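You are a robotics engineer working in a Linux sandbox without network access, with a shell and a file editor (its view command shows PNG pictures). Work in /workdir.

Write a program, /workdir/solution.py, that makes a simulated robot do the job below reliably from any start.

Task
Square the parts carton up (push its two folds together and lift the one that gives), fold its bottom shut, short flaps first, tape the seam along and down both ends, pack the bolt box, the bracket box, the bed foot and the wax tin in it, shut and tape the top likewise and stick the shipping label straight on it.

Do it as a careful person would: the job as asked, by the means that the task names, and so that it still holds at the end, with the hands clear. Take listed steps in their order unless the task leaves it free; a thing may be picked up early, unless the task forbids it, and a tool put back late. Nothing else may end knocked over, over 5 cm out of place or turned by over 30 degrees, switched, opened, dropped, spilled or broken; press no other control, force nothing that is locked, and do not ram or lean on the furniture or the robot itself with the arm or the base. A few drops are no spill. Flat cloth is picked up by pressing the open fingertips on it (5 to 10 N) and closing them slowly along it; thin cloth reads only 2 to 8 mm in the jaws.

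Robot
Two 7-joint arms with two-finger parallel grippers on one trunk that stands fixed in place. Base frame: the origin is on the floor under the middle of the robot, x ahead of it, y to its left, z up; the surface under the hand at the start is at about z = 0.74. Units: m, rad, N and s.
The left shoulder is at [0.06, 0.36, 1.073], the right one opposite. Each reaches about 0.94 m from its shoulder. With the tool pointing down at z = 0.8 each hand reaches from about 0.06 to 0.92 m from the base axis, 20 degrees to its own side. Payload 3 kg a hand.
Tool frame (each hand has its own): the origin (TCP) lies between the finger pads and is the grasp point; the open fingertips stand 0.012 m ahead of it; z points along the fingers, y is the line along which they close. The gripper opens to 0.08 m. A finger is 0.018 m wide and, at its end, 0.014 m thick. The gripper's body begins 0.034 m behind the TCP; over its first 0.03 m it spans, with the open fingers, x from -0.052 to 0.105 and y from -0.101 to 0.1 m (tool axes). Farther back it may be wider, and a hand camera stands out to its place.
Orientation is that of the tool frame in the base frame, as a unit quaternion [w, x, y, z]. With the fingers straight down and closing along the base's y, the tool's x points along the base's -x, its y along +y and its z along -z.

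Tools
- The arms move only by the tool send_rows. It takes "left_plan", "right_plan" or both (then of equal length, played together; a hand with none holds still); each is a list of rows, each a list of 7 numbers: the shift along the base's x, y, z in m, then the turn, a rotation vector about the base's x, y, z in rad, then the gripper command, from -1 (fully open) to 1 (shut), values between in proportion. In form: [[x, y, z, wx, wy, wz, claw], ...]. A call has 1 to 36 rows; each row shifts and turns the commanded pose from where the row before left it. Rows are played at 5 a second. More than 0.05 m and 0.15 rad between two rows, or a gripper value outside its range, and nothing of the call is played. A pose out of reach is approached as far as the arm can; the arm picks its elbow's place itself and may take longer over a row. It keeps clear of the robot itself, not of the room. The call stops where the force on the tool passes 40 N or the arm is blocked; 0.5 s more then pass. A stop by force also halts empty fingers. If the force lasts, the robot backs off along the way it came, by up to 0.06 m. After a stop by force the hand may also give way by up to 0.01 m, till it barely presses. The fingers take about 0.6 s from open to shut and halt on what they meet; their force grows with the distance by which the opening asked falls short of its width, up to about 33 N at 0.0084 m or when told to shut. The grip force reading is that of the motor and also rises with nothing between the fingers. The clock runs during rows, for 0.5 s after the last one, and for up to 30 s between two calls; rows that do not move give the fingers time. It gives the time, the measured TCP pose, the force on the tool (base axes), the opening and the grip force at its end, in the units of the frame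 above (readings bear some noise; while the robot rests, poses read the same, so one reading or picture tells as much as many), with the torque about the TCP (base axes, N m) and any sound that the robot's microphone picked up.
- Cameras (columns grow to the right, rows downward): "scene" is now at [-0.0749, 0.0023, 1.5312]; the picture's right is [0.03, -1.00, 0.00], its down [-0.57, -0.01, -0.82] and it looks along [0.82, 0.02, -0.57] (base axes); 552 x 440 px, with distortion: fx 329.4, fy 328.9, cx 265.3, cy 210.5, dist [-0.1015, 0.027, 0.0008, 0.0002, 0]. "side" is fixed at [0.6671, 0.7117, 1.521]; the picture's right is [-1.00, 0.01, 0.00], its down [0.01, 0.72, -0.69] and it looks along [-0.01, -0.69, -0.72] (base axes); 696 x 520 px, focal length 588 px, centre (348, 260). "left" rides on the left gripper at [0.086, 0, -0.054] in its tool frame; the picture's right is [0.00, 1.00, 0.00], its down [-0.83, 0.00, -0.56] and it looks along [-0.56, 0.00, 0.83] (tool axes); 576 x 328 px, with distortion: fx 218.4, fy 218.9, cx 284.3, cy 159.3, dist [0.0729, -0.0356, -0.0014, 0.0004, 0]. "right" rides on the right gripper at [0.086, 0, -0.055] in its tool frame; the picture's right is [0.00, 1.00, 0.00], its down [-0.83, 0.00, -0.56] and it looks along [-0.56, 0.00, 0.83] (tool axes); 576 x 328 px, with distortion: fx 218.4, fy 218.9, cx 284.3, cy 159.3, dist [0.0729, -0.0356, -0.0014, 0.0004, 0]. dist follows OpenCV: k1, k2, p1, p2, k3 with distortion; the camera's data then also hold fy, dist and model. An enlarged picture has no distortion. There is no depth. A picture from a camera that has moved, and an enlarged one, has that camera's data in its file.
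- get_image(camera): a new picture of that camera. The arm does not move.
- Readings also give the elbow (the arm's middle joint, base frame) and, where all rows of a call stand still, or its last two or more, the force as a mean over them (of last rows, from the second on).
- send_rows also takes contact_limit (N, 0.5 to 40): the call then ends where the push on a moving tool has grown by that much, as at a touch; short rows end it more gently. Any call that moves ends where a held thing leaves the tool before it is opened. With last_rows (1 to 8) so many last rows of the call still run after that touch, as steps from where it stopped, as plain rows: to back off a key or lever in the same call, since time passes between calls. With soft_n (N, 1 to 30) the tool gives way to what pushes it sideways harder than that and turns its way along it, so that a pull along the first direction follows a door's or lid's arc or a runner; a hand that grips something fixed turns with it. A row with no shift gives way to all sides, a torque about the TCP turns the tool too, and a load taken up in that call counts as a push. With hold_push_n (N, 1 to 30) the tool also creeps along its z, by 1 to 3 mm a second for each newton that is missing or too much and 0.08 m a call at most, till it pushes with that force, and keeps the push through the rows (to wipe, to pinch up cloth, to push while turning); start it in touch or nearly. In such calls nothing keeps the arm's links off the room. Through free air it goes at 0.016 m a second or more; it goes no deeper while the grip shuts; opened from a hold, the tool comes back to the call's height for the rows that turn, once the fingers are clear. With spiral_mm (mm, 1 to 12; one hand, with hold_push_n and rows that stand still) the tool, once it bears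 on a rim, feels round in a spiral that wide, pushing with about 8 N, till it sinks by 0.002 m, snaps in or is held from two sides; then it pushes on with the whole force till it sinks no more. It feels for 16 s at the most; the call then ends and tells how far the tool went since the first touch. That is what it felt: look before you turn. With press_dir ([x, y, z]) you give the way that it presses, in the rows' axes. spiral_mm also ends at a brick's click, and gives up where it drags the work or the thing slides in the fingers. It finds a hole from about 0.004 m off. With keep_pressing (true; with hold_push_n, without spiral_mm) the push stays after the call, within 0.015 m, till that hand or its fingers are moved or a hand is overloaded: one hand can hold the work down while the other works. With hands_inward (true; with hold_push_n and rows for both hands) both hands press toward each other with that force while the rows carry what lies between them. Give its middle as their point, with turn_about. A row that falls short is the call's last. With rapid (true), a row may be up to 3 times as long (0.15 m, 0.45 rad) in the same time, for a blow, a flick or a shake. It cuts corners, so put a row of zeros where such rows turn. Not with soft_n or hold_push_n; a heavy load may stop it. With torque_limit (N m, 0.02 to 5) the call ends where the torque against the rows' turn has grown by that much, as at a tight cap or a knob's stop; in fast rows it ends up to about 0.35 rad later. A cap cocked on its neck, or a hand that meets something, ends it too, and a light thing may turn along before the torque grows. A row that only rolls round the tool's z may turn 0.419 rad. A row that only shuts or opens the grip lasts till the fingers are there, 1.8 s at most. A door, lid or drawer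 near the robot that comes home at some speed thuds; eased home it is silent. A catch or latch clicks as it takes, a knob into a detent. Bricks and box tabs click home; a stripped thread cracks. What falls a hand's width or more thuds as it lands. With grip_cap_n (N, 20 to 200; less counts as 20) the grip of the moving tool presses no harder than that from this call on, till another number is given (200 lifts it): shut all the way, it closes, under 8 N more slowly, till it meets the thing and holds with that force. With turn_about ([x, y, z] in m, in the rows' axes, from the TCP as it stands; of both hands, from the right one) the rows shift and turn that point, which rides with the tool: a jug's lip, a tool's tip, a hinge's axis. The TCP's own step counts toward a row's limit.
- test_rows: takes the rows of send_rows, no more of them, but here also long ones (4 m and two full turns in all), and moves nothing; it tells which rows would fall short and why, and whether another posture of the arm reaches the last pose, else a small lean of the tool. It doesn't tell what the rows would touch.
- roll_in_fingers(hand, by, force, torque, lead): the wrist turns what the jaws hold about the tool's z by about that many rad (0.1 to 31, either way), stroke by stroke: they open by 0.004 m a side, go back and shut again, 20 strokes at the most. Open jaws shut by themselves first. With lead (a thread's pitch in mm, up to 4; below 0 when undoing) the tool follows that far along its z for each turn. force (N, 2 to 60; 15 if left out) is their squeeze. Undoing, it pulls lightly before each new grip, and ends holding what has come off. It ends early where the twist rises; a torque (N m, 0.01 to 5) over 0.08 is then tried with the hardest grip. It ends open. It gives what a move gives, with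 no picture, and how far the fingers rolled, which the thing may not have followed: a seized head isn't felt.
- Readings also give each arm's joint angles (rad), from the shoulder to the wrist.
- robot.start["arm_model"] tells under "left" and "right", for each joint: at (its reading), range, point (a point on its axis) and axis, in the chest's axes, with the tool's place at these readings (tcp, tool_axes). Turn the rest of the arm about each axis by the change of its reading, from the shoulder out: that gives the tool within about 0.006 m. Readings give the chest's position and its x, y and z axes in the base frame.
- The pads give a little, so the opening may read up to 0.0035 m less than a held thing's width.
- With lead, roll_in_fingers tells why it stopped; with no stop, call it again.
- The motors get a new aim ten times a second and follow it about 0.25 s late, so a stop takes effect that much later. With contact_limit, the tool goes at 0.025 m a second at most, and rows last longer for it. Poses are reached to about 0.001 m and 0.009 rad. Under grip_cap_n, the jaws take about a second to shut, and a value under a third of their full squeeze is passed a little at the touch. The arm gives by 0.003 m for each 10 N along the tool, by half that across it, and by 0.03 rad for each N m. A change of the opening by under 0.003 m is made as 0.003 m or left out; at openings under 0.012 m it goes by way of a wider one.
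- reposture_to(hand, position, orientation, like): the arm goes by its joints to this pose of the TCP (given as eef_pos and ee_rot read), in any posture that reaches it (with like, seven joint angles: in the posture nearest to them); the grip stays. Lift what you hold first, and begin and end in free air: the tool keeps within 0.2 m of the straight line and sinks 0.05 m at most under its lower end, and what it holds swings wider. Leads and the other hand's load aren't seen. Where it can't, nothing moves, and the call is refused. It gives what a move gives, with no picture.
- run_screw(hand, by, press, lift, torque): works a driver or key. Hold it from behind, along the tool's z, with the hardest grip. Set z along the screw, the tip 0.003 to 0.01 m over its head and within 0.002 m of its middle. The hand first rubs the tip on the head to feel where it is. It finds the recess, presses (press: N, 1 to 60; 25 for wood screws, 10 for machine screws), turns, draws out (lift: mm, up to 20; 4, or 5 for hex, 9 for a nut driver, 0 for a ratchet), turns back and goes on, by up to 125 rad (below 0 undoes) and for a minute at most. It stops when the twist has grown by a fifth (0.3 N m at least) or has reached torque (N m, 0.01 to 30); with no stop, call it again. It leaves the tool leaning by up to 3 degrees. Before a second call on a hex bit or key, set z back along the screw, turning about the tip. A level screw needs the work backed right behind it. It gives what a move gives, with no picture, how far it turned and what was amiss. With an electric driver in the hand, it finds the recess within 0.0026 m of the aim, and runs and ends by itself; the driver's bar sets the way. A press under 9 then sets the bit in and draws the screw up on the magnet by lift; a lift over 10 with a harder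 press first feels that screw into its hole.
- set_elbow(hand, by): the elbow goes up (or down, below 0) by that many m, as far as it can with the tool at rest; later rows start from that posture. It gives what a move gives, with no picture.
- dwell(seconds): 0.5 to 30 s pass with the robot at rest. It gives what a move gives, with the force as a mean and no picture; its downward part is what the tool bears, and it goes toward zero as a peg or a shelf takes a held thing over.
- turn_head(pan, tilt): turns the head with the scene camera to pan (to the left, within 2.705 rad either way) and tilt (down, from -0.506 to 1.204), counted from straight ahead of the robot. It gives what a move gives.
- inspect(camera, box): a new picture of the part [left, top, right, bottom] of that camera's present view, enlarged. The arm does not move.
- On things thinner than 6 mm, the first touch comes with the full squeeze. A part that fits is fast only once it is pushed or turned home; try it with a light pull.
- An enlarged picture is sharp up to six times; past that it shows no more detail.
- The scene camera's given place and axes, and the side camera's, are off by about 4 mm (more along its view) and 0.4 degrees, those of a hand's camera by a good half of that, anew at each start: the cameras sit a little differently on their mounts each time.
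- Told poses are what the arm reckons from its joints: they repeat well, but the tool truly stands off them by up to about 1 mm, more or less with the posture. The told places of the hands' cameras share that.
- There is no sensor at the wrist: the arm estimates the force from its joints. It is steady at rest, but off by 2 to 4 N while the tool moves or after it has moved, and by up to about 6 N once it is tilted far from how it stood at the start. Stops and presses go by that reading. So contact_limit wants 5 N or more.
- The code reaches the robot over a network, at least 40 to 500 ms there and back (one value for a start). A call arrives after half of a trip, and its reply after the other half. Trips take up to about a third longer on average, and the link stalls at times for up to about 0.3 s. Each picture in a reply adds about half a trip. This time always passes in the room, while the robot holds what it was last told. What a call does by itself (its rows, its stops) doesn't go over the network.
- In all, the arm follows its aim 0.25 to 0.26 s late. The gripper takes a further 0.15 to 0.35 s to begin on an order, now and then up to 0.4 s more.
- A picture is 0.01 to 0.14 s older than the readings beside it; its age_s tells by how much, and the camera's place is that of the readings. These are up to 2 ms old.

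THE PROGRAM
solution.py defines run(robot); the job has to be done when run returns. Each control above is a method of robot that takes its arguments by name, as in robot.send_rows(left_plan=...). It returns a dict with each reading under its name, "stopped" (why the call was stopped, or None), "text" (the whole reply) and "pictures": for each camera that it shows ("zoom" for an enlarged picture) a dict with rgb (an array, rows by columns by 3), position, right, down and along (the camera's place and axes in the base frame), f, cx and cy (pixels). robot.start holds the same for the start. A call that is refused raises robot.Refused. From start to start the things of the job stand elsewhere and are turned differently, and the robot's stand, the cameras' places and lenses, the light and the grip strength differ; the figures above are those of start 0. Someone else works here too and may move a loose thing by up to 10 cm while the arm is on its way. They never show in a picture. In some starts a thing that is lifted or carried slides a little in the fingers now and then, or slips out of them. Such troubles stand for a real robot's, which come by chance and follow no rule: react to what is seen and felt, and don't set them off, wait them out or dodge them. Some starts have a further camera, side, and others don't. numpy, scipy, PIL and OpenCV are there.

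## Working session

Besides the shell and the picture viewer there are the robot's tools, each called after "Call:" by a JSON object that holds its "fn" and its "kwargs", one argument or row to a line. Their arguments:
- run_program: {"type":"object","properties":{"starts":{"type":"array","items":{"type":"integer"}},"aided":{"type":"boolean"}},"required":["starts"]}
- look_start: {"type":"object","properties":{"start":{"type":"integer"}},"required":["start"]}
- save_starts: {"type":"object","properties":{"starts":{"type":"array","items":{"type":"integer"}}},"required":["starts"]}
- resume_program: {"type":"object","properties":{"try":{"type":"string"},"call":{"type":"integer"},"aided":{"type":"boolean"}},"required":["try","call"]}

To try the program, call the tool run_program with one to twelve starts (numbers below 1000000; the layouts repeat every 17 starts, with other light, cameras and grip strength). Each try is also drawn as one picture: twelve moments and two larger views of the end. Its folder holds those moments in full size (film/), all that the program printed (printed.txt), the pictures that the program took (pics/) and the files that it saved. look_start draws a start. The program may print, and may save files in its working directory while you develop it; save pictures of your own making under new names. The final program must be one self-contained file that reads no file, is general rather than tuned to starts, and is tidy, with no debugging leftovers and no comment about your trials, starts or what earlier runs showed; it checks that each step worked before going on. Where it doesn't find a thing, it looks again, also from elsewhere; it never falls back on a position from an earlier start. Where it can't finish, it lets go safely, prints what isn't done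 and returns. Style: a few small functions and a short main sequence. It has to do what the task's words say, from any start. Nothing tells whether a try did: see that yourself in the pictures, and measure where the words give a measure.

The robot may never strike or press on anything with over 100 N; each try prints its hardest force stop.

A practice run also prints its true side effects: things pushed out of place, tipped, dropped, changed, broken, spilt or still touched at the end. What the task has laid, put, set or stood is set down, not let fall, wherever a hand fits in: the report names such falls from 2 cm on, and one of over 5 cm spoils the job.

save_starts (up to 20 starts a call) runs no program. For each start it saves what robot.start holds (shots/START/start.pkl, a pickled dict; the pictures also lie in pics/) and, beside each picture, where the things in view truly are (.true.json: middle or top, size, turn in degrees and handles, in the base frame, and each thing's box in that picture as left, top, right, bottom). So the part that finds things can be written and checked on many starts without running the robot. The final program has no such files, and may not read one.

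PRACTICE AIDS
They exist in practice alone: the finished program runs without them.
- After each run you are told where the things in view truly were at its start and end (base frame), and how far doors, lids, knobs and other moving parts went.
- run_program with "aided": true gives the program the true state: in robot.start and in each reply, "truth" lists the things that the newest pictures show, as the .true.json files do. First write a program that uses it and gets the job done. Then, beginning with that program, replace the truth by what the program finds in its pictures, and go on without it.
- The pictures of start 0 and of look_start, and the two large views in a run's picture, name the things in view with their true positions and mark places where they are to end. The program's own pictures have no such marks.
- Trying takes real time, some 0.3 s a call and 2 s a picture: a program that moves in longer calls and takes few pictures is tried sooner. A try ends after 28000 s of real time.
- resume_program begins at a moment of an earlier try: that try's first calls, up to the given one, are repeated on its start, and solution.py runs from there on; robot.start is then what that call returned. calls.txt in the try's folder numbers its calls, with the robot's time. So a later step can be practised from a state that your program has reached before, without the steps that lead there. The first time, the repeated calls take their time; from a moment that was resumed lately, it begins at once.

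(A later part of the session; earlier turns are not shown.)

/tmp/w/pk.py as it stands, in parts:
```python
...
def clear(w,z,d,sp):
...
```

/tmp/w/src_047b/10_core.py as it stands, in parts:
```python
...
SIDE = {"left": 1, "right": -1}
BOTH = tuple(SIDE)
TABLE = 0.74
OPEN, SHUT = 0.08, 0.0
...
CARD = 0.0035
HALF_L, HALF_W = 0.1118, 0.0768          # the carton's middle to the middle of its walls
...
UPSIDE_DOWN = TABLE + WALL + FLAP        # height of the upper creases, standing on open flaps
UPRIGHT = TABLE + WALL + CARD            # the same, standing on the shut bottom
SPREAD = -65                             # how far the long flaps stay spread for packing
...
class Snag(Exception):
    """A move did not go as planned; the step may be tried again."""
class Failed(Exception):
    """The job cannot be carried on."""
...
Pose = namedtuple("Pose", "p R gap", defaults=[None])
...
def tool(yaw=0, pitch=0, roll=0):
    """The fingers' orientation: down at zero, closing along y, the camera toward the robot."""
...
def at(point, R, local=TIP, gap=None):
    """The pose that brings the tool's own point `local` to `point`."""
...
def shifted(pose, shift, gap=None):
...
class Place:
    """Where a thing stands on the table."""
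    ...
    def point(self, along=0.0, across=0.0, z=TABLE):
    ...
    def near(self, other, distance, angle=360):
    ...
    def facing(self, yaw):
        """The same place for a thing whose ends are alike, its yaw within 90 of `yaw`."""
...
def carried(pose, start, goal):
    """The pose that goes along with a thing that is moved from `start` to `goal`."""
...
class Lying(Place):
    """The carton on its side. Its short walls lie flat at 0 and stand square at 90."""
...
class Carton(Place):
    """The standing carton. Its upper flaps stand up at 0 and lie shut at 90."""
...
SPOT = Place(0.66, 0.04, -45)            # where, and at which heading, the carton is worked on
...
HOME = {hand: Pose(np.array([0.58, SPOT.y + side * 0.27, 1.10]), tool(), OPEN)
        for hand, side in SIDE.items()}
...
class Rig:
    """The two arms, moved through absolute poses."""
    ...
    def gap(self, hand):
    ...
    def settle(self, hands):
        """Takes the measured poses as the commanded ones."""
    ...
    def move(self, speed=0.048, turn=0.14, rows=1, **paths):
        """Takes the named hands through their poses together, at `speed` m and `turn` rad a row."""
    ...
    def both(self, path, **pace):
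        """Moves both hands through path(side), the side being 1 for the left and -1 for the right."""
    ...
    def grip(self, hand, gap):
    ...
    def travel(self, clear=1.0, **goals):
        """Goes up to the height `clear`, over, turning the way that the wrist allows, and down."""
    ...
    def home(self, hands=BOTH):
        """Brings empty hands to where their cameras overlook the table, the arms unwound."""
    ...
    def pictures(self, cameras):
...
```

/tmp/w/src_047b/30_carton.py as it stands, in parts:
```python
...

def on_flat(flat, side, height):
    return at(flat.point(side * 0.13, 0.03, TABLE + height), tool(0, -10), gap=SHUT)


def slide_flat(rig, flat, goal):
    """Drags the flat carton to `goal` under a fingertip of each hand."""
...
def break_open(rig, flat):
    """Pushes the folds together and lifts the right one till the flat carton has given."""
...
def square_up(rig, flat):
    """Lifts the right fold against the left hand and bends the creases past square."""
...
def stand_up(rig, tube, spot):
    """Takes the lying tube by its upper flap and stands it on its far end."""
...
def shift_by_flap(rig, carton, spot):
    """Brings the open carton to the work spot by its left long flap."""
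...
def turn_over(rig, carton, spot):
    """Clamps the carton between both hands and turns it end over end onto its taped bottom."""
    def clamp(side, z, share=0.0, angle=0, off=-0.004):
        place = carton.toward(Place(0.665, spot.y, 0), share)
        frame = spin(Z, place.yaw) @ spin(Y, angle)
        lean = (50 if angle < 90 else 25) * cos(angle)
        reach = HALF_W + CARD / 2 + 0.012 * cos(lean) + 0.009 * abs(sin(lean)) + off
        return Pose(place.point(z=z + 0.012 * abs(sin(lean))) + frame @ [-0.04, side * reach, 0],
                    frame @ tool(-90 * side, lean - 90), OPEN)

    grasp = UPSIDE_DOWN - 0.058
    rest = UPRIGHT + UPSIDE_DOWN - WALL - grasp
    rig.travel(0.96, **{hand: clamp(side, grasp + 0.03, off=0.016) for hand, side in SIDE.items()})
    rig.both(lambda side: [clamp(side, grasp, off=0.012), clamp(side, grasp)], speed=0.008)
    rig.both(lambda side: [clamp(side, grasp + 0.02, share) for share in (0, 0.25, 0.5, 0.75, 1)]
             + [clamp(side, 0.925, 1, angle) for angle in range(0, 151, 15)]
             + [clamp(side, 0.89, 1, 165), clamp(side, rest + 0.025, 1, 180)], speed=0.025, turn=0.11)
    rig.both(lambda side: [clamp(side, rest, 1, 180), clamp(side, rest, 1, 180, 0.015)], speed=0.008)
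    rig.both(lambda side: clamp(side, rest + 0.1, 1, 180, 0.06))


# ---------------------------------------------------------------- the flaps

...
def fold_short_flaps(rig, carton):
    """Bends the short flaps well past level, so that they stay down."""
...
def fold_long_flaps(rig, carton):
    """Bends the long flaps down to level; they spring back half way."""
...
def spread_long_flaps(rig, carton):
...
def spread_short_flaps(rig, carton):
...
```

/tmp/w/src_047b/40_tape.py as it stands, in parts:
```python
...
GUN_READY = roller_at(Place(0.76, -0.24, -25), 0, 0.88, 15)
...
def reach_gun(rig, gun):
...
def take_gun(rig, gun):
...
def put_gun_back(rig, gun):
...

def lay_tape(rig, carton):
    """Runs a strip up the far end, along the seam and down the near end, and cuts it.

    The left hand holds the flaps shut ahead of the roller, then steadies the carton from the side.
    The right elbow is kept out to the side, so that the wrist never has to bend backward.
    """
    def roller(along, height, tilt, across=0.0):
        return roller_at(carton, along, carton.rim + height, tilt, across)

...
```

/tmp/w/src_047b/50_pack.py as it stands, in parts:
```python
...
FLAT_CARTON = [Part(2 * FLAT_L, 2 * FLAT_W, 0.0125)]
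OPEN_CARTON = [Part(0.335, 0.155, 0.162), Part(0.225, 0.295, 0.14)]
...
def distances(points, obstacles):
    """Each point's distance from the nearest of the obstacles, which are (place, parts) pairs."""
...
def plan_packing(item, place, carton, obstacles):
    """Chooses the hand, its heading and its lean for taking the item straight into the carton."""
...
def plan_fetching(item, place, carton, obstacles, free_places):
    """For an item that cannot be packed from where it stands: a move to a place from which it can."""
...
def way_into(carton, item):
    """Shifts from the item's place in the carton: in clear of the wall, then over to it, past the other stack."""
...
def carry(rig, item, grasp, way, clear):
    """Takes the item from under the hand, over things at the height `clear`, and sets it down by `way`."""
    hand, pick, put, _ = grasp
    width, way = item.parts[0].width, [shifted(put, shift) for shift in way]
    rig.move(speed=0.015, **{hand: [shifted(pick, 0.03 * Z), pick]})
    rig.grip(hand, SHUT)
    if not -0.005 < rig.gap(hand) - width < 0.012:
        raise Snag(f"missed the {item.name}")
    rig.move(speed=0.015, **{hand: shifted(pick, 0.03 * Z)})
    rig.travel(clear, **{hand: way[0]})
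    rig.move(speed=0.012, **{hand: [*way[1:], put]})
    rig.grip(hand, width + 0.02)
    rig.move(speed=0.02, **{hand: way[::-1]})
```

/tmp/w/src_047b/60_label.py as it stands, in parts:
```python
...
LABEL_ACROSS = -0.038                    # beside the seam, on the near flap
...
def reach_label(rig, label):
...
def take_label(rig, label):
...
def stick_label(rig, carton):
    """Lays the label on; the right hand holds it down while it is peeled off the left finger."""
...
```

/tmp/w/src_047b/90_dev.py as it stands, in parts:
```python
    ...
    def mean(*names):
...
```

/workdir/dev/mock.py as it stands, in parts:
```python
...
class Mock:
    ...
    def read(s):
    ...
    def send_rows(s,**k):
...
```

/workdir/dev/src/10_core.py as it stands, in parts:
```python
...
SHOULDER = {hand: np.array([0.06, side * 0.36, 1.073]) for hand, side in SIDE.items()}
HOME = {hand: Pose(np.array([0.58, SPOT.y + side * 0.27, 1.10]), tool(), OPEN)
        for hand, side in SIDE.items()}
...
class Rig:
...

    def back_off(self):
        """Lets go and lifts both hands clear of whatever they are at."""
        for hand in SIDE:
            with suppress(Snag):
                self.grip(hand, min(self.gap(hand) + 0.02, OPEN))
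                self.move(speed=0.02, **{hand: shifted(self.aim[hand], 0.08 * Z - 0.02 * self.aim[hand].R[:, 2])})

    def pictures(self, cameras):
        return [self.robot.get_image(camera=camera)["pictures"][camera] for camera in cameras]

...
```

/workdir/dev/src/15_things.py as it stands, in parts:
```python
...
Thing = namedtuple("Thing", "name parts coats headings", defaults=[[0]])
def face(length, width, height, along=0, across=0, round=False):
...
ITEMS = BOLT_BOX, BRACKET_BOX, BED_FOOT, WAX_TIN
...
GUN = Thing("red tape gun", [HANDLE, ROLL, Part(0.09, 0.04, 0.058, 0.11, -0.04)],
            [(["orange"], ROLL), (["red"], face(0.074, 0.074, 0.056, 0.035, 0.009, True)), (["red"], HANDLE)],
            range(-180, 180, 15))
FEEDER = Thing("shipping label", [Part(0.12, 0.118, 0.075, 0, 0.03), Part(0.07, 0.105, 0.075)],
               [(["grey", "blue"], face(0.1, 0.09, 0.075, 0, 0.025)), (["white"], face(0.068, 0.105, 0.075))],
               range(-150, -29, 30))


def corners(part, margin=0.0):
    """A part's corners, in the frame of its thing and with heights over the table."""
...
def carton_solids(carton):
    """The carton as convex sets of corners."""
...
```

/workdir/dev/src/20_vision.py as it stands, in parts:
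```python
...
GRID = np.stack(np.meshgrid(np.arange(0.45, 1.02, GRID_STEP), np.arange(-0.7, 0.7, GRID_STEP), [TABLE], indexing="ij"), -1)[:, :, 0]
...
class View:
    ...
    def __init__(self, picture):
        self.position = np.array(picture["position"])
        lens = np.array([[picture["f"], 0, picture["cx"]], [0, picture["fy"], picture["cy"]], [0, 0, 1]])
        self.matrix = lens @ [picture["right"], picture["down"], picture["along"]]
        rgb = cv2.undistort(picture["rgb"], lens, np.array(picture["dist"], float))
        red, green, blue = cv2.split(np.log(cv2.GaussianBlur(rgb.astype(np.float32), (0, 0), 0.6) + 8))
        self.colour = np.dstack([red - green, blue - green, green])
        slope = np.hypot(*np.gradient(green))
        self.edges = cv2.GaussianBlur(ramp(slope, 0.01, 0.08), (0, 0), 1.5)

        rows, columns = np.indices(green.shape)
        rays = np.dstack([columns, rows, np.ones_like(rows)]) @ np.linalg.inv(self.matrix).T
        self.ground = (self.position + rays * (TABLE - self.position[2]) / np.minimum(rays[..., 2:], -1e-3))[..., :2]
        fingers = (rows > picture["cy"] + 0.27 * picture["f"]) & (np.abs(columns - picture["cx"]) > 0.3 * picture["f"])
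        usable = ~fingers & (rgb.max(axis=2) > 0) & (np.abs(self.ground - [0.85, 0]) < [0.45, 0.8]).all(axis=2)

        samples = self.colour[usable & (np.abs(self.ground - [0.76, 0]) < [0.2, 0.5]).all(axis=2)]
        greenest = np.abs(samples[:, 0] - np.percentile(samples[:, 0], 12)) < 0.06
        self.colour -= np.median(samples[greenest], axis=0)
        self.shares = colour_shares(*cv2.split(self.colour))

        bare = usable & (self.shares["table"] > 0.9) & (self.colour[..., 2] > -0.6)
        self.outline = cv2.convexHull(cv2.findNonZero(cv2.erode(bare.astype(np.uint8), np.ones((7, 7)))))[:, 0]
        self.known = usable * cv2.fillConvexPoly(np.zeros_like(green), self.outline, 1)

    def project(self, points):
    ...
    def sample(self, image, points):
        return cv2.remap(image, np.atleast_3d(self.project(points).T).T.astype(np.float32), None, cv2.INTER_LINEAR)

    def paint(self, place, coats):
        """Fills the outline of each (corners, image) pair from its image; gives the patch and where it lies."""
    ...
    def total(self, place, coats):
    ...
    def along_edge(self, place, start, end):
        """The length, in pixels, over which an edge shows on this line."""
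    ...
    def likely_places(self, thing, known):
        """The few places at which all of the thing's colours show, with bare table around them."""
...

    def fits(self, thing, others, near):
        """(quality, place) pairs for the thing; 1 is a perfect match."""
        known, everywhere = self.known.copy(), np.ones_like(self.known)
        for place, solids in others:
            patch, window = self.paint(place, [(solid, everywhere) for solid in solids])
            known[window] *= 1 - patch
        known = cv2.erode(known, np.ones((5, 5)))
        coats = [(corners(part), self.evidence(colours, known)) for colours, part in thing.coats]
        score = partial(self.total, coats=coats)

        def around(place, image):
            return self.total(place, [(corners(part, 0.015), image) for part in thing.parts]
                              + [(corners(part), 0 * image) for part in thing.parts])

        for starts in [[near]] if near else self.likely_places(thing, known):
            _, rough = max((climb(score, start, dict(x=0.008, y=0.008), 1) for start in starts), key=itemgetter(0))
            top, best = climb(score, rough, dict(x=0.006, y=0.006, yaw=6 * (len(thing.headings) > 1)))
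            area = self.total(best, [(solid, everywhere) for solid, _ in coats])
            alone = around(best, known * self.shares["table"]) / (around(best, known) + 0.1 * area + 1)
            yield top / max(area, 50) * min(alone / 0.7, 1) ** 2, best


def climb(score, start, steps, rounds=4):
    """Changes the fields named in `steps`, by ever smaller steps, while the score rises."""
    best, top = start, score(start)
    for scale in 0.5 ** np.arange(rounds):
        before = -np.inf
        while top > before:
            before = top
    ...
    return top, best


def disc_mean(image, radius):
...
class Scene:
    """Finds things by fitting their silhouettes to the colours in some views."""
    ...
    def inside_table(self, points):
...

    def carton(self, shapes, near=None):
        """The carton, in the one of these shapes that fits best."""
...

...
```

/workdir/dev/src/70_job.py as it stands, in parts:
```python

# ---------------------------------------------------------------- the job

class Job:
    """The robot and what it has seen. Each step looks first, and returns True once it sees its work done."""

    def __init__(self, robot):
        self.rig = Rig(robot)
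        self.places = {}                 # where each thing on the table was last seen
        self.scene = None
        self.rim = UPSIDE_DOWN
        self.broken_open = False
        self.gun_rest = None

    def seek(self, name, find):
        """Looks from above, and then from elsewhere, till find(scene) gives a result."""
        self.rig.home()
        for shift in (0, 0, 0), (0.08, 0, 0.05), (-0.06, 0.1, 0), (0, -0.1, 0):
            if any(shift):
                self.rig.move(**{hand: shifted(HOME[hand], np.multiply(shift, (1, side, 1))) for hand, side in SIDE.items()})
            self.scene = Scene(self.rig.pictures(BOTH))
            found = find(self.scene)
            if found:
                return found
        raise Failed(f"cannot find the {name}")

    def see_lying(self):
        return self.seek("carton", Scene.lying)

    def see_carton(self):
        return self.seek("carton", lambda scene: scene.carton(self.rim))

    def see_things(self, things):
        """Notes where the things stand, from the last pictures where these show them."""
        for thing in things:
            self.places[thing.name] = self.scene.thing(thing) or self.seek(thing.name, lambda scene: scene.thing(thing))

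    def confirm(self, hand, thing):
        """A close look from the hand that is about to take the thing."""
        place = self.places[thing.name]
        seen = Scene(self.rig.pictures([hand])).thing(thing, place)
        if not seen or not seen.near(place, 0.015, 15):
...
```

```bash
cd /workdir/dev; ls; cat /tmp/w/m15.py | head -50; wc -l mock.py; grep -n "def \|^class " mock.py; cat /tmp/w/m12.py | head -60
```

```text
base.py
cm.py
e1.py
e10.py
e11.py
e12.py
e2.py
e3.py
e4.py
e5.py
e6.py
e7.py
e8.py
e9.py
kin.py
layouts.py
lg
links.py
mk
mock.py
mont.py
pv.py
rect.py
src
swivel.py
t0.py
t1.py
t2.py
t3.py
t4.py
t5.py
vd.py
import sys; sys.argv=['x']; sys.path.insert(0,'/tmp/w')
from m8 import *
for gy,sp in ((-0.271,Place(0.66,0.04,-45)),(-0.171,Place(0.643,0.074,-45))):
    print('=====',sp); m=mock.Mock(); m.margin2=0.02; m.margin=0.004; rig=Rig(m); rig.home(); gun=Place(0.764,gy,10); GB=boxes({'gun':(gun,GUN.parts)}); m.boxes=GB
    def H(): q=m.quiet; m.boxes=GB; rig.home(); m.quiet=q
    stand_up(rig,Lying(0.615,gy+0.358,90,87),sp); H()
    for rim,l,s in ((UPSIDE_DOWN,0,0),(UPRIGHT,-64,-42)):
        print('-- rim',rim); c=Carton(sp.x,sp.y,-47,rim,l,s)
        if rim==UPRIGHT:
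            c0=Carton(0.665,sp.y,0,rim,0,0); shift_by_flap(rig,c0,sp); H(); spread_long_flaps(rig,c); H(); spread_short_flaps(rig,c); H()
        fold_short_flaps(rig,c); H(); fold_long_flaps(rig,c); H()
        m.boxes=GB[-1:]; m.card=0.022; reach_gun(rig,gun); take_gun(rig,gun); m.gun=True; lay_tape(rig,c); m.gun=False; put_gun_back(rig,gun); m.card=0.0035; H()
        if rim==UPSIDE_DOWN: turn_over(rig,c,sp); H()
    L=Place(0.86,0.33,-90); reach_label(rig,L); take_label(rig,L); stick_label(rig,c); H()
70 mock.py
5:class Mock:
7:    def __init__(s,quiet=False):
12:    def read(s):
18:    def parts(s):
24:    def send_rows(s,**k):
48:    def set_elbow(s,hand,by):
59:    def dwell(s,seconds): s.t+=seconds; return s.read()
60:    def reposture_to(s,hand,position,orientation,like):
65:def load():
68:    def press(self,hand,pose,give): self.move(speed=0.008,**{hand:ns['shifted'](pose,-give*ns['Z'])}); return give
import sys; sys.argv=['x']+sys.argv[1:]; sys.path.insert(0,'/tmp/w')
from m8 import *
import m8
g=plan_fetching.__globals__
class S:
    def __init__(s,p): pass
    def inside_table(s, points): return np.minimum(points[:, 0] - 0.545, 0.53 - np.abs(points[:, 1]))
for n in map(int,sys.argv[1:]):
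    W=world(n); m=mock.Mock(); job=Job(m); job.places={k:v[0] for k,v in W.items()}; job.scene=S(0); o='%2d'%n
    job.see_lying=lambda: job.flat_spot(); job.see_things=lambda t:None; job.confirm=lambda h,t: job.places[t.name]
    c=Carton(**vars(job.spot()),long_flaps=-65,short_flaps=-42); job.see_carton=lambda:c
    def mi(job,item,gr,way,clear):
        global o
        m=mock.Mock(quiet=True); job.rig=Rig(m); m.card=item.parts[0].width; m.margin=0.0; m.margin2=0.02; m.quiet=False
        m.boxes=boxes({t.name:(job.places[t.name],t.parts) for t in (*ITEMS,GUN,FEEDER) if t is not item and t.name in job.places})+(carton_boxes(c) if clear>0.9 else [])
        move_item(job,item,gr,way,clear); p=job.places[item.name]; R=gr.put.R@gr.pick.R.T; q=gr.put.p-R@(gr.pick.p-p.point())
        job.places[item.name]=Place(q[0],q[1],p.yaw+np.degrees(np.arctan2(R[1,0],R[0,0]))); o+=' | '+item.name[:3]+' '+show(gr)+(str(q[:2]) if len(way)==1 else '')
    g['move_item']=mi
    try:
        for _ in range(5):
            if gather(job): break
        for it in ITEMS:
            for _ in range(3):
                if it.name in job.places: pack(job,it)
    except Snag as e: o+=' SNAG %s'%e
    print(o)
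```

```bash
cd /workdir/dev; python3 - <<'EOF'
p='src/20_vision.py'; s=open(p).read()
s=s.replace('LAM = 4\n','')
s=s.replace('''        samples = self.colour[usable & (np.abs(self.ground - [0.76, 0]) < [0.2, 0.5]).all(axis=2)]
        greenest = np.abs(samples[:, 0] - np.percentile(samples[:, 0], 12)) < 0.06
        self.colour -= np.median(samples[greenest], axis=0)
''','''        greenish = usable & (red - green < 0.04) & (blue - green < -0.08)
        if greenish.mean() < 0.02:
            raise Snag("the table is out of sight")
        self.colour -= np.median(self.colour[greenish], axis=0)
''')
a=s.index('    def fits(self'); b=s.index('def climb')
s=s[:a]+'''    def fit(self, thing, known, starts):
        """The best place for the thing near these starts, and how well it matches: 1 at the most."""
        coats = [(corners(part), self.evidence(colours, known)) for colours, part in thing.coats]
        score = partial(self.total, coats=coats)
        _, rough = max((climb(score, start, dict(x=0.008, y=0.008), 1) for start in starts), key=itemgetter(0))
        top, best = climb(score, rough, dict(x=0.006, y=0.006, yaw=6 * (len(thing.headings) > 1)))
        return best, top / max(self.total(best, [(solid, self.whole) for solid, _ in coats]), 50)

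    def search(self, thing, others):
        """Fits the thing wherever it may be, leaving out the `others`, which are (place, solids) pairs."""
        known = self.known.copy()
        for place, solids in others:
            patch, window = self.paint(place, [(solid, self.whole) for solid in solids])
            known[window] *= 1 - patch
        known = cv2.erode(known, np.ones((5, 5)))
        for starts in self.likely_places(thing, known):
            place, match = self.fit(thing, known, starts)
            table, around = (self.total(place, [(corners(part, 0.015), image) for part in thing.parts]
                                        + [(corners(part), 0 * image) for part in thing.parts])
                             for image in (known * self.shares["table"], known))
            yield place, match * min(table / (0.7 * around + 30), 1) ** 2


'''+s[b:]
s=s.replace('''        self.known = usable * cv2''','''        self.whole = np.ones_like(green)
        self.known = usable * cv2''')
a=s.index('    def carton(self')
s=s[:a]+'''    def carton(self, shapes):
        """The carton, in the one of these shapes that fits best; flaps that are not shut may stand at any angle."""
        evidence = [view.evidence(["brown"], view.known) for view in self.views]

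        def covered(carton, images=evidence):
            solids = carton_solids(carton)
            return sum(view.total(carton, [(solid, image) for solid in solids]) for view, image in zip(self.views, images))

        def score(carton):
            flaps = carton_solids(carton)[1:]
            return covered(carton) + 4 * sum(view.along_edge(carton, *flap[1::2]) for flap in flaps for view in self.views)

        brown = sum(view.sample(image, GRID) for view, image in zip(self.views, evidence))
        x, y, _ = GRID.reshape(-1, 3)[disc_mean(brown, 0.12).argmax()]
        fits = []
        for shape in shapes:
            _, rough = max((climb(covered, replace(shape, x=x, y=y, yaw=yaw), dict(x=0.02, y=0.02, yaw=12), 2)
                            for yaw in (0, 45, 90, 135)), key=itemgetter(0))
            bends = (dict(opening=8) if isinstance(shape, Lying) else
                     dict(long_flaps=16, short_flaps=16) if shape.long_flaps < 90 else {})
            fits.append(climb(score, rough, dict(x=0.006, y=0.006, yaw=3, **bends)))
        _, best = max(fits, key=itemgetter(0))
        if covered(best) > 0.6 * covered(best, [view.known for view in self.views]) > 2000:
            return best.facing(90 if isinstance(best, Lying) else SPOT.yaw)

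    def thing(self, thing, others):
        """Where the thing stands, as the nearer camera sees it."""
        fits = [(match - 0.5 * abs(place.y - view.position[1]), place)
                for view in self.views for place, match in view.search(thing, others) if match > 0.35]
        return max(fits, key=itemgetter(0))[1] if fits else None

    def thing_near(self, thing, place):
        place, match = max((view.fit(thing, view.known, [place]) for view in self.views), key=itemgetter(1))
        return place if match > 0.35 else None

    def tape_at(self, carton, along, down=0.0):
        """Whether the seam, or the end wall `down` from it, is yellower than the card on both sides."""
        points = np.array([[carton.point(along, across + offset, carton.rim + CARD - down) for offset in (-0.008, 0, 0.008)]
                           for across in (-0.055, 0, 0.055)])
        view = min(self.views, key=lambda view: np.linalg.norm(view.position - points[1, 1]))
        left, middle, right = np.median(view.sample(view.colour, points)[..., 1], axis=1)
        return min(left, right) - middle > 0.1

    def contents(self, carton):
        """The colours, in each view, of the part of the carton in which the items are stacked."""
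        points = np.array([[carton.point(along, across, TABLE + 0.04) for along in np.linspace(-0.03, 0.03, 13)]
                           for across in np.linspace(-0.07, 0.07, 29)])
        return np.array([view.sample(view.colour, points) for view in self.views])
'''
s=s.replace('''        return cv2.remap(image, np.atleast_3d(self.project(points).T).T.astype(np.float32), None, cv2.INTER_LINEAR)''','''        return cv2.remap(image, self.project(points).astype(np.float32), None, cv2.INTER_LINEAR)''')
open(p,'w').write(s)

p='src/15_things.py'; s=open(p).read()
s=s.replace('''               range(-150, -29, 30))
''','''               range(-150, -29, 30))
STUCK_LABEL = Thing("label on the carton", [], [(["white"], face(0.105, 0.068, UPRIGHT + CARD - TABLE))], range(0, 180, 30))
''')
open(p,'w').write(s)

p='src/10_core.py'; s=open(p).read()
s=s.replace('''np.array([0.58, SPOT.y + side * 0.27, 1.10])''','''np.array([0.58, SPOT.y + side * 0.22, 1.21])''')
a=s.index('    def back_off'); b=s.index('    def pictures')
s=s[:a]+'''    def holds(self, hand):
        return self.aim[hand].gap == SHUT and self.gap(hand) > 0.002

    def set_down(self, hands):
        """Lowers the hands till what they hold touches something."""
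        height = min(self.aim[hand].p[2] for hand in hands) - TABLE
        self.state = self.robot.send_rows(contact_limit=6, **{
            hand + "_plan": [[0, 0, -float(height) / 12, 0, 0, 0, float(1 - 2 * self.aim[hand].gap / OPEN)]] * 12 for hand in hands})
        self.settle(hands)

    def back_off(self, hands=BOTH):
        """Sets down what the hands hold, lets go and lifts them clear."""
        for hand in hands:
            with suppress(Snag, self.robot.Refused):
                if self.holds(hand):
                    self.set_down([hand])
                self.grip(hand, min(self.gap(hand) + 0.02, OPEN))
                back = shifted(self.aim[hand], -0.015 * self.aim[hand].R[:, 2])
                self.move(speed=0.02, **{hand: [back, shifted(back, 0.08 * Z)]})

'''+s[b:]
open(p,'w').write(s)

p='src/30_carton.py'; s=open(p).read()
a=s.index('    rig.both(lambda side: [clamp(side, grasp + 0.02'); b=s.index('    rig.both(lambda side: [clamp(side, rest, 1, 180),')
s=s[:a]+'''    try:
        rig.both(lambda side: [clamp(side, grasp + 0.02, share) for share in (0, 0.25, 0.5, 0.75, 1)]
                 + [clamp(side, 0.925, 1, angle) for angle in range(0, 151, 15)]
                 + [clamp(side, 0.89, 1, 165), clamp(side, rest + 0.025, 1, 180)], speed=0.025, turn=0.11)
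    except Snag:
        rig.set_down(BOTH)
        raise
'''+s[b:]
s=s.replace('''def on_flat(flat, side, height):
    return at(flat.point(side * 0.13, 0.03, TABLE + height), tool(0, -10), gap=SHUT)''','''def on_flat(flat, side, height, gap=SHUT):
    return at(flat.point(side * 0.13, 0.03, TABLE + height), tool(0, -10), gap=gap)''')
open(p,'w').write(s)

p='src/40_tape.py'; s=open(p).read()
s=s.replace('''def lay_tape(rig''','''def facing_end(carton, side):
    """A hand whose camera sees the end wall on its side."""
    return Pose(carton.point(-side * HALF_L, 0, carton.rim + 0.15) + [-0.02, side * 0.15, 0], tool(-90 * side), OPEN)


def lay_tape(rig''')
open(p,'w').write(s)

p='src/50_pack.py'; s=open(p).read()
s=s.replace('''    rig.move(speed=0.015, **{hand: shifted(pick, 0.03 * Z)})
    rig.travel(clear, **{hand: way[0]})
    rig.move(speed=0.012, **{hand: [*way[1:], put]})
''','''    try:
        rig.move(speed=0.015, **{hand: shifted(pick, 0.03 * Z)})
        rig.travel(clear, **{hand: way[0]})
        rig.move(speed=0.012, **{hand: [*way[1:], put]})
    except Snag:
        if rig.holds(hand):
            rig.travel(clear, **{hand: shifted(pick, 0.03 * Z)})
        raise
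''')
open(p,'w').write(s)

open('src/70_job.py','w').write('''

# ---------------------------------------------------------------- the job

FLAT, TUBE = Lying(0, 0), Lying(0, 0, opening=90)
# The angles of the long and the short flaps at each stage.
RAISED, SHORT_IN, FOLDED, TAPED = (0, 0), (0, 95), (40, 95), (90, 95)
HALF_OPENED, OPENED, OPENED_SHORT_IN = (SPREAD, 0), (SPREAD, -42), (SPREAD, 95)
VIEWPOINTS = (0.15, 0, -0.08), (0.02, 0.16, -0.05), (0.1, -0.07, -0.02), (-0.07, 0.05, 0)


class Job:
    """The robot and what it has seen."""

    def __init__(self, robot):
        self.rig = Rig(robot)
        self.scene = self.seen_at = self.carton = None
        self.loose = [GUN, FEEDER, *ITEMS]
        self.places = {}                 # where each loose thing was last seen
        self.contents_before = {}        # how the carton looked inside before each item was taken to it
        self.rim = UPSIDE_DOWN
        self.gun_rest = None

    def scenes(self):
        """The table from above and then, for as long as more are asked for, from elsewhere."""
        if self.seen_at is not self.rig.state:
            self.rig.home()
            self.scene, self.seen_at = Scene(self.rig.pictures(BOTH)), self.rig.state
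        yield self.scene
        for shift in VIEWPOINTS:
            self.rig.move(**{hand: shifted(HOME[hand], np.multiply(shift, (1, side, 1))) for hand, side in SIDE.items()})
            yield Scene(self.rig.pictures(BOTH))

    def see_carton(self, *stages):
        shapes = [stage if isinstance(stage, Lying) else Carton(0, 0, 0, self.rim, *stage) for stage in stages]
        for scene in self.scenes():
            self.carton = scene.carton(shapes)
            if self.carton:
                return self.carton
        raise Failed("cannot find the carton")

    def find(self, thing, scene):
        others = [(place, [corners(part) for part in parts]) for place, parts in self.obstacles(thing, (GUN, FEEDER))]
        return scene.thing(thing, [(self.carton, carton_solids(self.carton)), *others])

    def survey(self, needed):
        """Notes where the loose things stand, and keeps looking for those that are `needed`."""
        missing = list(self.loose)
        for scene in self.scenes():
            for thing in list(missing):
                if place := self.find(thing, scene):
                    self.places[thing.name] = place
                    missing.remove(thing)
            names = [thing.name for thing in missing if thing in needed]
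            if not names:
                return
        raise Failed(f"cannot find the {names[0]}")

    def confirm(self, hand, thing):
        """A close look from the hand that is about to take the thing."""
        place = self.places[thing.name]
        seen = Scene(self.rig.pictures([hand])).thing_near(thing, place)
        if not seen or not seen.near(place, 0.018, 15):
            raise Snag(f"the {thing.name} is no longer there")
        return seen

    def obstacles(self, but, among=None):
        return [(self.places[thing.name], thing.parts) for thing in among or self.loose
                if thing.name in self.places and thing is not but]

    def spot(self):
        """The work spot, out of the gun's way but no farther from the right shoulder."""
        aside = max(self.places[GUN.name].y + 0.245 - SPOT.y, 0)
        return replace(SPOT, x=SPOT.x - 0.5 * aside, y=SPOT.y + aside)

    def flat_spot(self):
        return Place(0.615, np.clip(self.places[GUN.name].y + 0.28, -0.055, 0.11), 90)


# Each step looks first. It returns True if it sees its work done, and otherwise does the next part of it.

def lay_out(job):
    """Brings the flat carton to where both hands get at its folds."""
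    flat = job.see_carton(FLAT).flat()
    job.survey([thing for thing in job.loose if thing.name not in job.places])
    if flat.near(job.flat_spot(), 0.02, 6):
        return True
    job.rig.travel(**{hand: on_flat(flat, side, 0.12, OPEN) for hand, side in SIDE.items()})
    seen = Scene(job.rig.pictures(BOTH)).carton([FLAT])
    if not seen or not seen.flat().near(flat, 0.02, 10):
        raise Snag("the carton is no longer there")
    slide_flat(job.rig, flat, job.flat_spot())


def move_item(job, item, grasp, way, clear):
    job.rig.travel(clear, **{grasp.hand: shifted(grasp.pick, 0.035 * Z - 0.03 * grasp.pick.R[:, 2], OPEN)})
    pick = carried(grasp.pick, job.places[item.name], job.confirm(grasp.hand, item))
    del job.places[item.name]
    carry(job.rig, item, grasp._replace(pick=pick), way, clear)


def fetch(job, item, carton, in_the_way, clear):
    """Moves an item that cannot be packed from where it stands."""
    place, obstacles = job.places[item.name], [*job.obstacles(but=item), in_the_way]
    points = np.array(list(product(np.arange(0.62, 0.87, 0.04), np.arange(-0.5, 0.51, 0.04), [TABLE])))
    clearance = np.minimum(distances(points, [*obstacles, (carton, OPEN_CARTON)]), job.scene.inside_table(points) + 0.02)
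    order = np.argsort(0.15 * np.linalg.norm(points - place.point(), axis=1) - np.minimum(clearance, 0.11))
    free_places = [Place(*points[k, :2]) for k in order if clearance[k] > 0.075]
    move_item(job, item, plan_fetching(item, place, carton, obstacles, free_places), [0.04 * Z], clear)


def gather(job):
    """While the carton is still flat, fetches the items that it would later bar the way to."""
    flat = job.see_carton(FLAT)
    job.survey(ITEMS)
    carton = Carton(**vars(job.spot()), long_flaps=SPREAD)
    for item in sorted(ITEMS, key=lambda item: -job.places[item.name].x):
        if plan_packing(item, job.places[item.name], carton, job.obstacles(but=item)).room < 0.005:
            return fetch(job, item, carton, (flat, FLAT_CARTON), 0.88)
    return True


def square(job):
    lying = job.see_carton(FLAT, TUBE)
    if lying.opening > 75:
        return True
    if not lying.flat().near(job.flat_spot(), 0.04, 12):
        lay_out(job)
    else:
        break_open(job.rig, lying.flat())
        square_up(job.rig, job.see_carton(FLAT).flat())


def stand(job):
    carton = job.see_carton(FLAT, TUBE, RAISED)
    if isinstance(carton, Carton):
        return True
    if square(job):
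        stand_up(job.rig, carton, job.spot())


def shut(job):
    carton = job.see_carton(RAISED, SHORT_IN, FOLDED, OPENED, OPENED_SHORT_IN)
    if carton.long_flaps > 20:
        return True
    if not carton.near(job.spot(), 0.015, 6):
        shift_by_flap(job.rig, carton, job.spot())
    elif carton.short_flaps < 55:
        fold_short_flaps(job.rig, carton)
    else:
        fold_long_flaps(job.rig, carton)


def tape(job):
    rig, carton = job.rig, job.see_carton(TAPED)
    if not all(job.scene.tape_at(carton, along) for along in (-0.08, 0, 0.08)):
        carton = job.see_carton(FOLDED)
    else:
        rig.travel(**{hand: facing_end(carton, side) for hand, side in SIDE.items()})
        ends = Scene(rig.pictures(BOTH))
        if all(ends.tape_at(carton, side * (HALF_L + CARD / 2), 0.025) for side in (1, -1)):
            return True
    job.survey([GUN])
    reach_gun(rig, job.places[GUN.name])
    gun = job.confirm("right", GUN)
    job.gun_rest = job.gun_rest or gun
    take_gun(rig, gun)
    try:
        lay_tape(rig, carton)
    except (Snag, rig.robot.Refused):
        rig.back_off(["left"])
        rig.travel(1.2, right=GUN_READY)
        raise
    finally:
        if rig.holds("right"):
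            put_gun_back(rig, job.gun_rest)
            job.gun_rest = None


def turn(job):
    carton = job.see_carton(TAPED)
    if not job.scene.tape_at(carton, 0):
        job.rim = UPRIGHT
        return True
    turn_over(job.rig, carton, job.spot())


def spread(job):
    carton = job.see_carton(RAISED, HALF_OPENED, OPENED)
    if not carton.near(job.spot(), 0.015, 6):
        shift_by_flap(job.rig, carton, job.spot())
    elif carton.long_flaps > SPREAD + 20:
        spread_long_flaps(job.rig, carton)
    elif carton.short_flaps > -22:
        spread_short_flaps(job.rig, carton)
    else:
        return True


def pack(job, item):
    carton = job.see_carton(OPENED)
    contents = job.scene.contents(carton)
    changed = np.abs(contents - job.contents_before.get(item.name, contents)).max(axis=3) > 0.15
    if changed.mean() > 0.05 and not job.find(item, job.scene):
        job.loose.remove(item)
        return True
    if not carton.near(job.spot(), 0.04, 15):
        return shift_by_flap(job.rig, carton, job.spot())
    job.survey([item])
    grasp = plan_packing(item, job.places[item.name], carton, job.obstacles(but=item))
    if grasp.room < 0.002:
        return fetch(job, item, carton, (carton, OPEN_CARTON), 0.97)
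    job.contents_before[item.name] = contents
    move_item(job, item, grasp, way_into(carton, item), 0.97)


def label(job):
    carton = job.see_carton(TAPED)
    stuck = job.scene.thing_near(STUCK_LABEL, Place(*carton.point(0, LABEL_ACROSS)[:2], carton.yaw))
    if stuck and not stuck.near(carton, 0.08, 8):
        raise Failed("the label sits askew")
    if stuck:
        return True
    job.survey([FEEDER])
    reach_label(job.rig, job.places[FEEDER.name])
    take_label(job.rig, job.confirm("left", FEEDER))
    stick_label(job.rig, carton)


STEPS = [("lay the flat carton out", lay_out), ("bring the parts within reach", gather),
         ("square the carton up", square), ("stand it on end", stand),
         ("fold its bottom shut", shut), ("tape the bottom", tape),
         ("turn the carton over", turn), ("open its top", spread),
         *((f"pack the {item.name}", partial(pack, item=item)) for item in ITEMS),
         ("fold the top shut", shut), ("tape the top", tape), ("stick the label on", label)]


def complete(job, step):
    """Repeats the step till it sees its work done."""
    trouble = "it does not come out right"
    for _ in range(10):
        try:
            if step(job):
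                return
        except (Snag, job.rig.robot.Refused) as snag:
            trouble = snag
            job.rig.back_off()
    raise Failed(trouble)


def run(robot):
    job = Job(robot)
    for number, (_, step) in enumerate(STEPS):
        try:
            complete(job, step)
        except Failed as reason:
            with suppress(Snag, robot.Refused):
                job.rig.home()
            print(f"Stopped: {reason}. Not done:", "; ".join(name for name, _ in STEPS[number:]))
            return
    print("The carton is packed, taped and labelled.")
''')
EOF
cat mock.py | sed -n 1,70p; cat /tmp/w/m8.py
```

```text
import numpy as np, sys, os
sys.path.insert(0,'/workdir/dev'); os.chdir('/tmp/w')
import kin, links, swivel, warnings; warnings.simplefilter('ignore')
from scipy.spatial.transform import Rotation as Rot
class Mock:
    class Refused(Exception): pass
    def __init__(s,quiet=False):
        s.arm=kin.load(0); s.t=0; s.q={}; s.c={}; s.g={'left':.08,'right':.08}; s.worst=0; s.quiet=quiet; s.card=0.0035; s.gun=False; s.boxes=[]; s.margin=0.015; s.margin2=0.04; s.near=(9,)
        for h,y in(('left',0.31),('right',-0.23)):
            s.c[h]=(np.array([0.58,y,1.1]),np.diag([-1.,1,-1])); s.q[h],_=s.arm[h].ik(*s.c[h],np.array([0,0,0,2.1,0,1,0.]))
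        s.start=s.read()
    def read(s):
        d={'t':s.t,'stopped':None,'text':''}
        for h in s.q:
            p,R=s.c[h]; x,y,z,w=Rot.from_matrix(R).as_quat()
            d.update({h+'_eef_pos':list(p),h+'_ee_rot':[w,x,y,z],h+'_finger_gap':max(s.g[h],s.card),h+'_joint angles':list(s.q[h]),h+'_wrist_force':[0,0,0],h+'_grasp_force':0,h+'_elbow':list(s.arm[h].fk(s.q[h])[2][3])})
        return d
    def parts(s):
        o={h:links.spheres(s.q[h],sd,-sd) for h,sd in(('left',1),('right',-1))}
        if s.gun:
            p,R=s.c['right']; fr=R@s.gunR.T; r=p-fr@[0.0325,0,0.178]
            o['right']+=[(r+fr@[0.0325,0,z],0.016,'handle') for z in np.arange(0.16,0.29,0.015)]+[(r+fr@[0.0595+0.026*np.cos(b),0,0.107+0.026*np.sin(b)],0.03,'roll') for b in np.arange(0,6.2,0.78)]
        return o
    def send_rows(s,**k):
        f=sys._getframe(1)
        while f.f_code.co_name in('move','_logged','both','travel','grip','press','<lambda>'): f=f.f_back
        hs=[h for h in s.q if h+'_plan' in k]; n=len(k[hs[0]+'_plan']); st={h:[0,9,0,0] for h in hs}; j4={h:9 for h in hs}; near=(9,); near2=(9,)
        for i in range(n):
            for h in hs:
                r=k[h+'_plan'][i]
                assert np.linalg.norm(r[:3])<=0.05 and np.linalg.norm(r[3:6])<=0.15 and -1<=r[6]<=1
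                p,R=s.c[h]; s.c[h]=(p+r[:3],Rot.from_rotvec(r[3:6]).as_matrix()@R); s.g[h]=(1-r[6])*0.04
                q,e=s.arm[h].ik(*s.c[h],s.q[h]); t=st[h]; t[3]=max(t[3],abs(q-s.q[h]).max()); s.q[h]=q; t[0]=max(t[0],e); j4[h]=min(j4[h],q[3])
                if s.arm[h].slack(q).min()<t[1]: t[1]=s.arm[h].slack(q).min(); t[2]=s.arm[h].slack(q).argmin()+1
            o=s.parts(); near2=min(near2,links.gap(o['left'],o['right']))
            for h in hs:
                for name,c,Rb,half in s.boxes:
                    for p,r,w in o[h]:
                        near=min(near,(np.linalg.norm(np.maximum(abs((p-c)@Rb)-half,0))-r,h+' '+w,name))
        for h in hs:
            if not s.quiet and j4[h]<0.9: print('  %s:%d %s j4 %.2f'%(f.f_code.co_name,f.f_lineno,h,j4[h]))
            t=st[h]; s.worst=max(s.worst,t[0])
            if not s.quiet and (t[0]>0.001 or t[1]<0.05 or t[3]>0.45): print('  %s:%d %s err %.3f slack %.2f j%d jump %.2f'%(f.f_code.co_name,f.f_lineno,h,*t),s.q[h].round(1))
        s.near=min(s.near,near)
        if not s.quiet and near[0]<s.margin: print('  %s:%d near %.3f %s-%s'%(f.f_code.co_name,f.f_lineno,*near))
        if not s.quiet and near2[0]<s.margin2: print('  %s:%d arms %.3f %s-%s'%(f.f_code.co_name,f.f_lineno,*near2))
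        s.t+=n*0.2+0.75; return s.read()
    def set_elbow(s,hand,by):
        arm=s.arm[hand]; q=s.q[hand].copy(); goal=arm.fk(q)[2][3][2]+by; out=1 if hand=='left' else -1; first=True
        for _ in range(200):
            p,R,P,X=arm.fk(q); J=np.vstack([np.cross(X,p-P).T,X.T]); n=np.linalg.svd(J)[2][-1]
            dE=np.cross(X[:3],P[3]-P[:3]).T@n[:3]
            if dE[2]*by<0: n=-n
            if (P[3][2]-goal)*by>=0: break
            q2=q+0.02*n
            if arm.slack(q2).min()<0.035: break
            q,_=arm.ik(*s.c[hand],q2)
        s.q[hand]=q; s.t+=1.5; return s.read()
    def dwell(s,seconds): s.t+=seconds; return s.read()
    def reposture_to(s,hand,position,orientation,like):
        w,x,y,z=orientation; s.c[hand]=(np.array(position),Rot.from_quat([x,y,z,w]).as_matrix())
        s.q[hand],e=s.arm[hand].ik(*s.c[hand],np.array(like,float)); s.t+=4
        if not s.quiet: print('  repost',hand,'%.3f'%e)
        return s.read()
def load():
    ns={}; src=''.join(open('/workdir/dev/src/'+f).read() for f in sorted(os.listdir('/workdir/dev/src')) if f[0] in '12345678')
    exec(compile(src,'sol','exec'),ns)
    def press(self,hand,pose,give): self.move(speed=0.008,**{hand:ns['shifted'](pose,-give*ns['Z'])}); return give
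    ns['Rig'].press=press; Mock.gunR=ns['tool'](90,-63)
    return ns
import sys; sys.path.insert(0,'/workdir/dev')
import mock,layouts,time; globals().update(mock.load())
np.set_printoptions(precision=2,suppress=True,linewidth=200)
def carton_boxes(c):
    R=spin(Z,c.yaw); o=[]
    for s in(1,-1):
        o.append(('wall',c.point(0,s*HALF_W,0.792),R,np.array([HALF_L,.002,.052]))); o.append(('end',c.point(s*HALF_L,0,0.792),R,np.array([.002,HALF_W,.052])))
        Rl=R@spin(X,s*c.long_flaps); o.append(('long',c.point(0,s*HALF_W,c.rim)+Rl[:,2]*FLAP/2,Rl,np.array([HALF_L,.002,FLAP/2])))
        Rs=R@spin(Y,-s*c.short_flaps); o.append(('short',c.point(s*HALF_L,0,c.rim)+Rs[:,2]*FLAP/2,Rs,np.array([.002,HALF_W,FLAP/2])))
    return o
def world(n):
    T=layouts.things(n); T.setdefault('red tape gun',dict(centre=[0.764,-0.371 if n==11 else -0.271],yaw=10))
    return {t.name:(Place(*T[t.name]['centre'][:2],T[t.name]['yaw']),t.parts) for t in (BOLT_BOX,BRACKET_BOX,BED_FOOT,WAX_TIN,GUN,FEEDER)}
def boxes(W): return [(k,pl.point(q.along,q.across,TABLE+q.height/2),spin(Z,pl.yaw),np.array([q.length,q.width,q.height])/2) for k,(pl,ps) in W.items() for q in ps]+[('table',np.array([0.85,0,0.7]),np.eye(3),np.array([.31,.7,.04]))]
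def show(g):
    lean=np.degrees(np.arcsin(g.pick.R[2,0])); l2=np.degrees(np.arcsin(g.put.R[2,0])); roll=np.degrees(np.arcsin(g.pick.R[2,1]))
    return '%s y%d>%d d%d>%d%s r%d x%.2f'%(g.hand[0],wrist_yaw(g.hand,g.pick.R),wrist_yaw(g.hand,g.put.R),round(lean),round(l2),' roll%d'%roll if abs(roll)>1 else '',1e3*g.room,(g.pick.p[0]+HAND[:,:3]@g.pick.R[0]+HAND[:,3]).max())
def sim(it,g,B,clear):
    m=mock.Mock(); rig=Rig(m); m.card=it.parts[0].width; m.margin=0.0; m.margin2=0.02; m.boxes=B
    rig.travel(clear,**{g.hand:shifted(g.pick,0.04*Z,OPEN)}); carry(rig,it,g,clear); m.quiet=True; rig.home([g.hand])
if __name__=='__main__':
  for n in map(int,sys.argv[1:]):
    W=world(n); c=Carton(0.675,max(0.04,W[GUN.name][0].y+0.245),-45,UPRIGHT,-65,-42); o='%2d'%n
    flat=(Place(0.615,np.clip(W[GUN.name][0].y+0.28,-0.055,0.11),90),[Part(0.37,0.254,0.0125)])
    for it in (BOLT_BOX,BRACKET_BOX,BED_FOOT,WAX_TIN):
        p=W.pop(it.name)[0]; obs=list(W.values())
        if plan_packing(it,p,c,obs).room<0.005:
            free=[Place(x,y) for x in np.arange(0.62,0.83,0.04) for y in np.arange(-0.5,0.51,0.04) if distances(np.array([[x,y,TABLE]]),obs+[flat,(c,OPEN_CARTON)])[0]>0.085]
            t=time.time(); f=plan_fetching(it,p,c,obs+[flat],free); sim(it,f,boxes(W),0.88)
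            R=f.put.R@f.pick.R.T; q=f.put.p-R@(f.pick.p-p.point()); p=Place(q[0],q[1],p.yaw+np.degrees(np.arctan2(R[1,0],R[0,0])))
            o+=' FETCH '+show(f)+str(q[:2])+'%.0fs'%(time.time()-t)
        W[it.name]=(p,it.parts)
    for it in (BOLT_BOX,BRACKET_BOX,BED_FOOT,WAX_TIN):
        p=W.pop(it.name)[0]; obs=list(W.values())
        g=plan_packing(it,p,c,obs); o+=' | '+show(g); sim(it,g,carton_boxes(c)+boxes(W),0.96)
    print(o)
```

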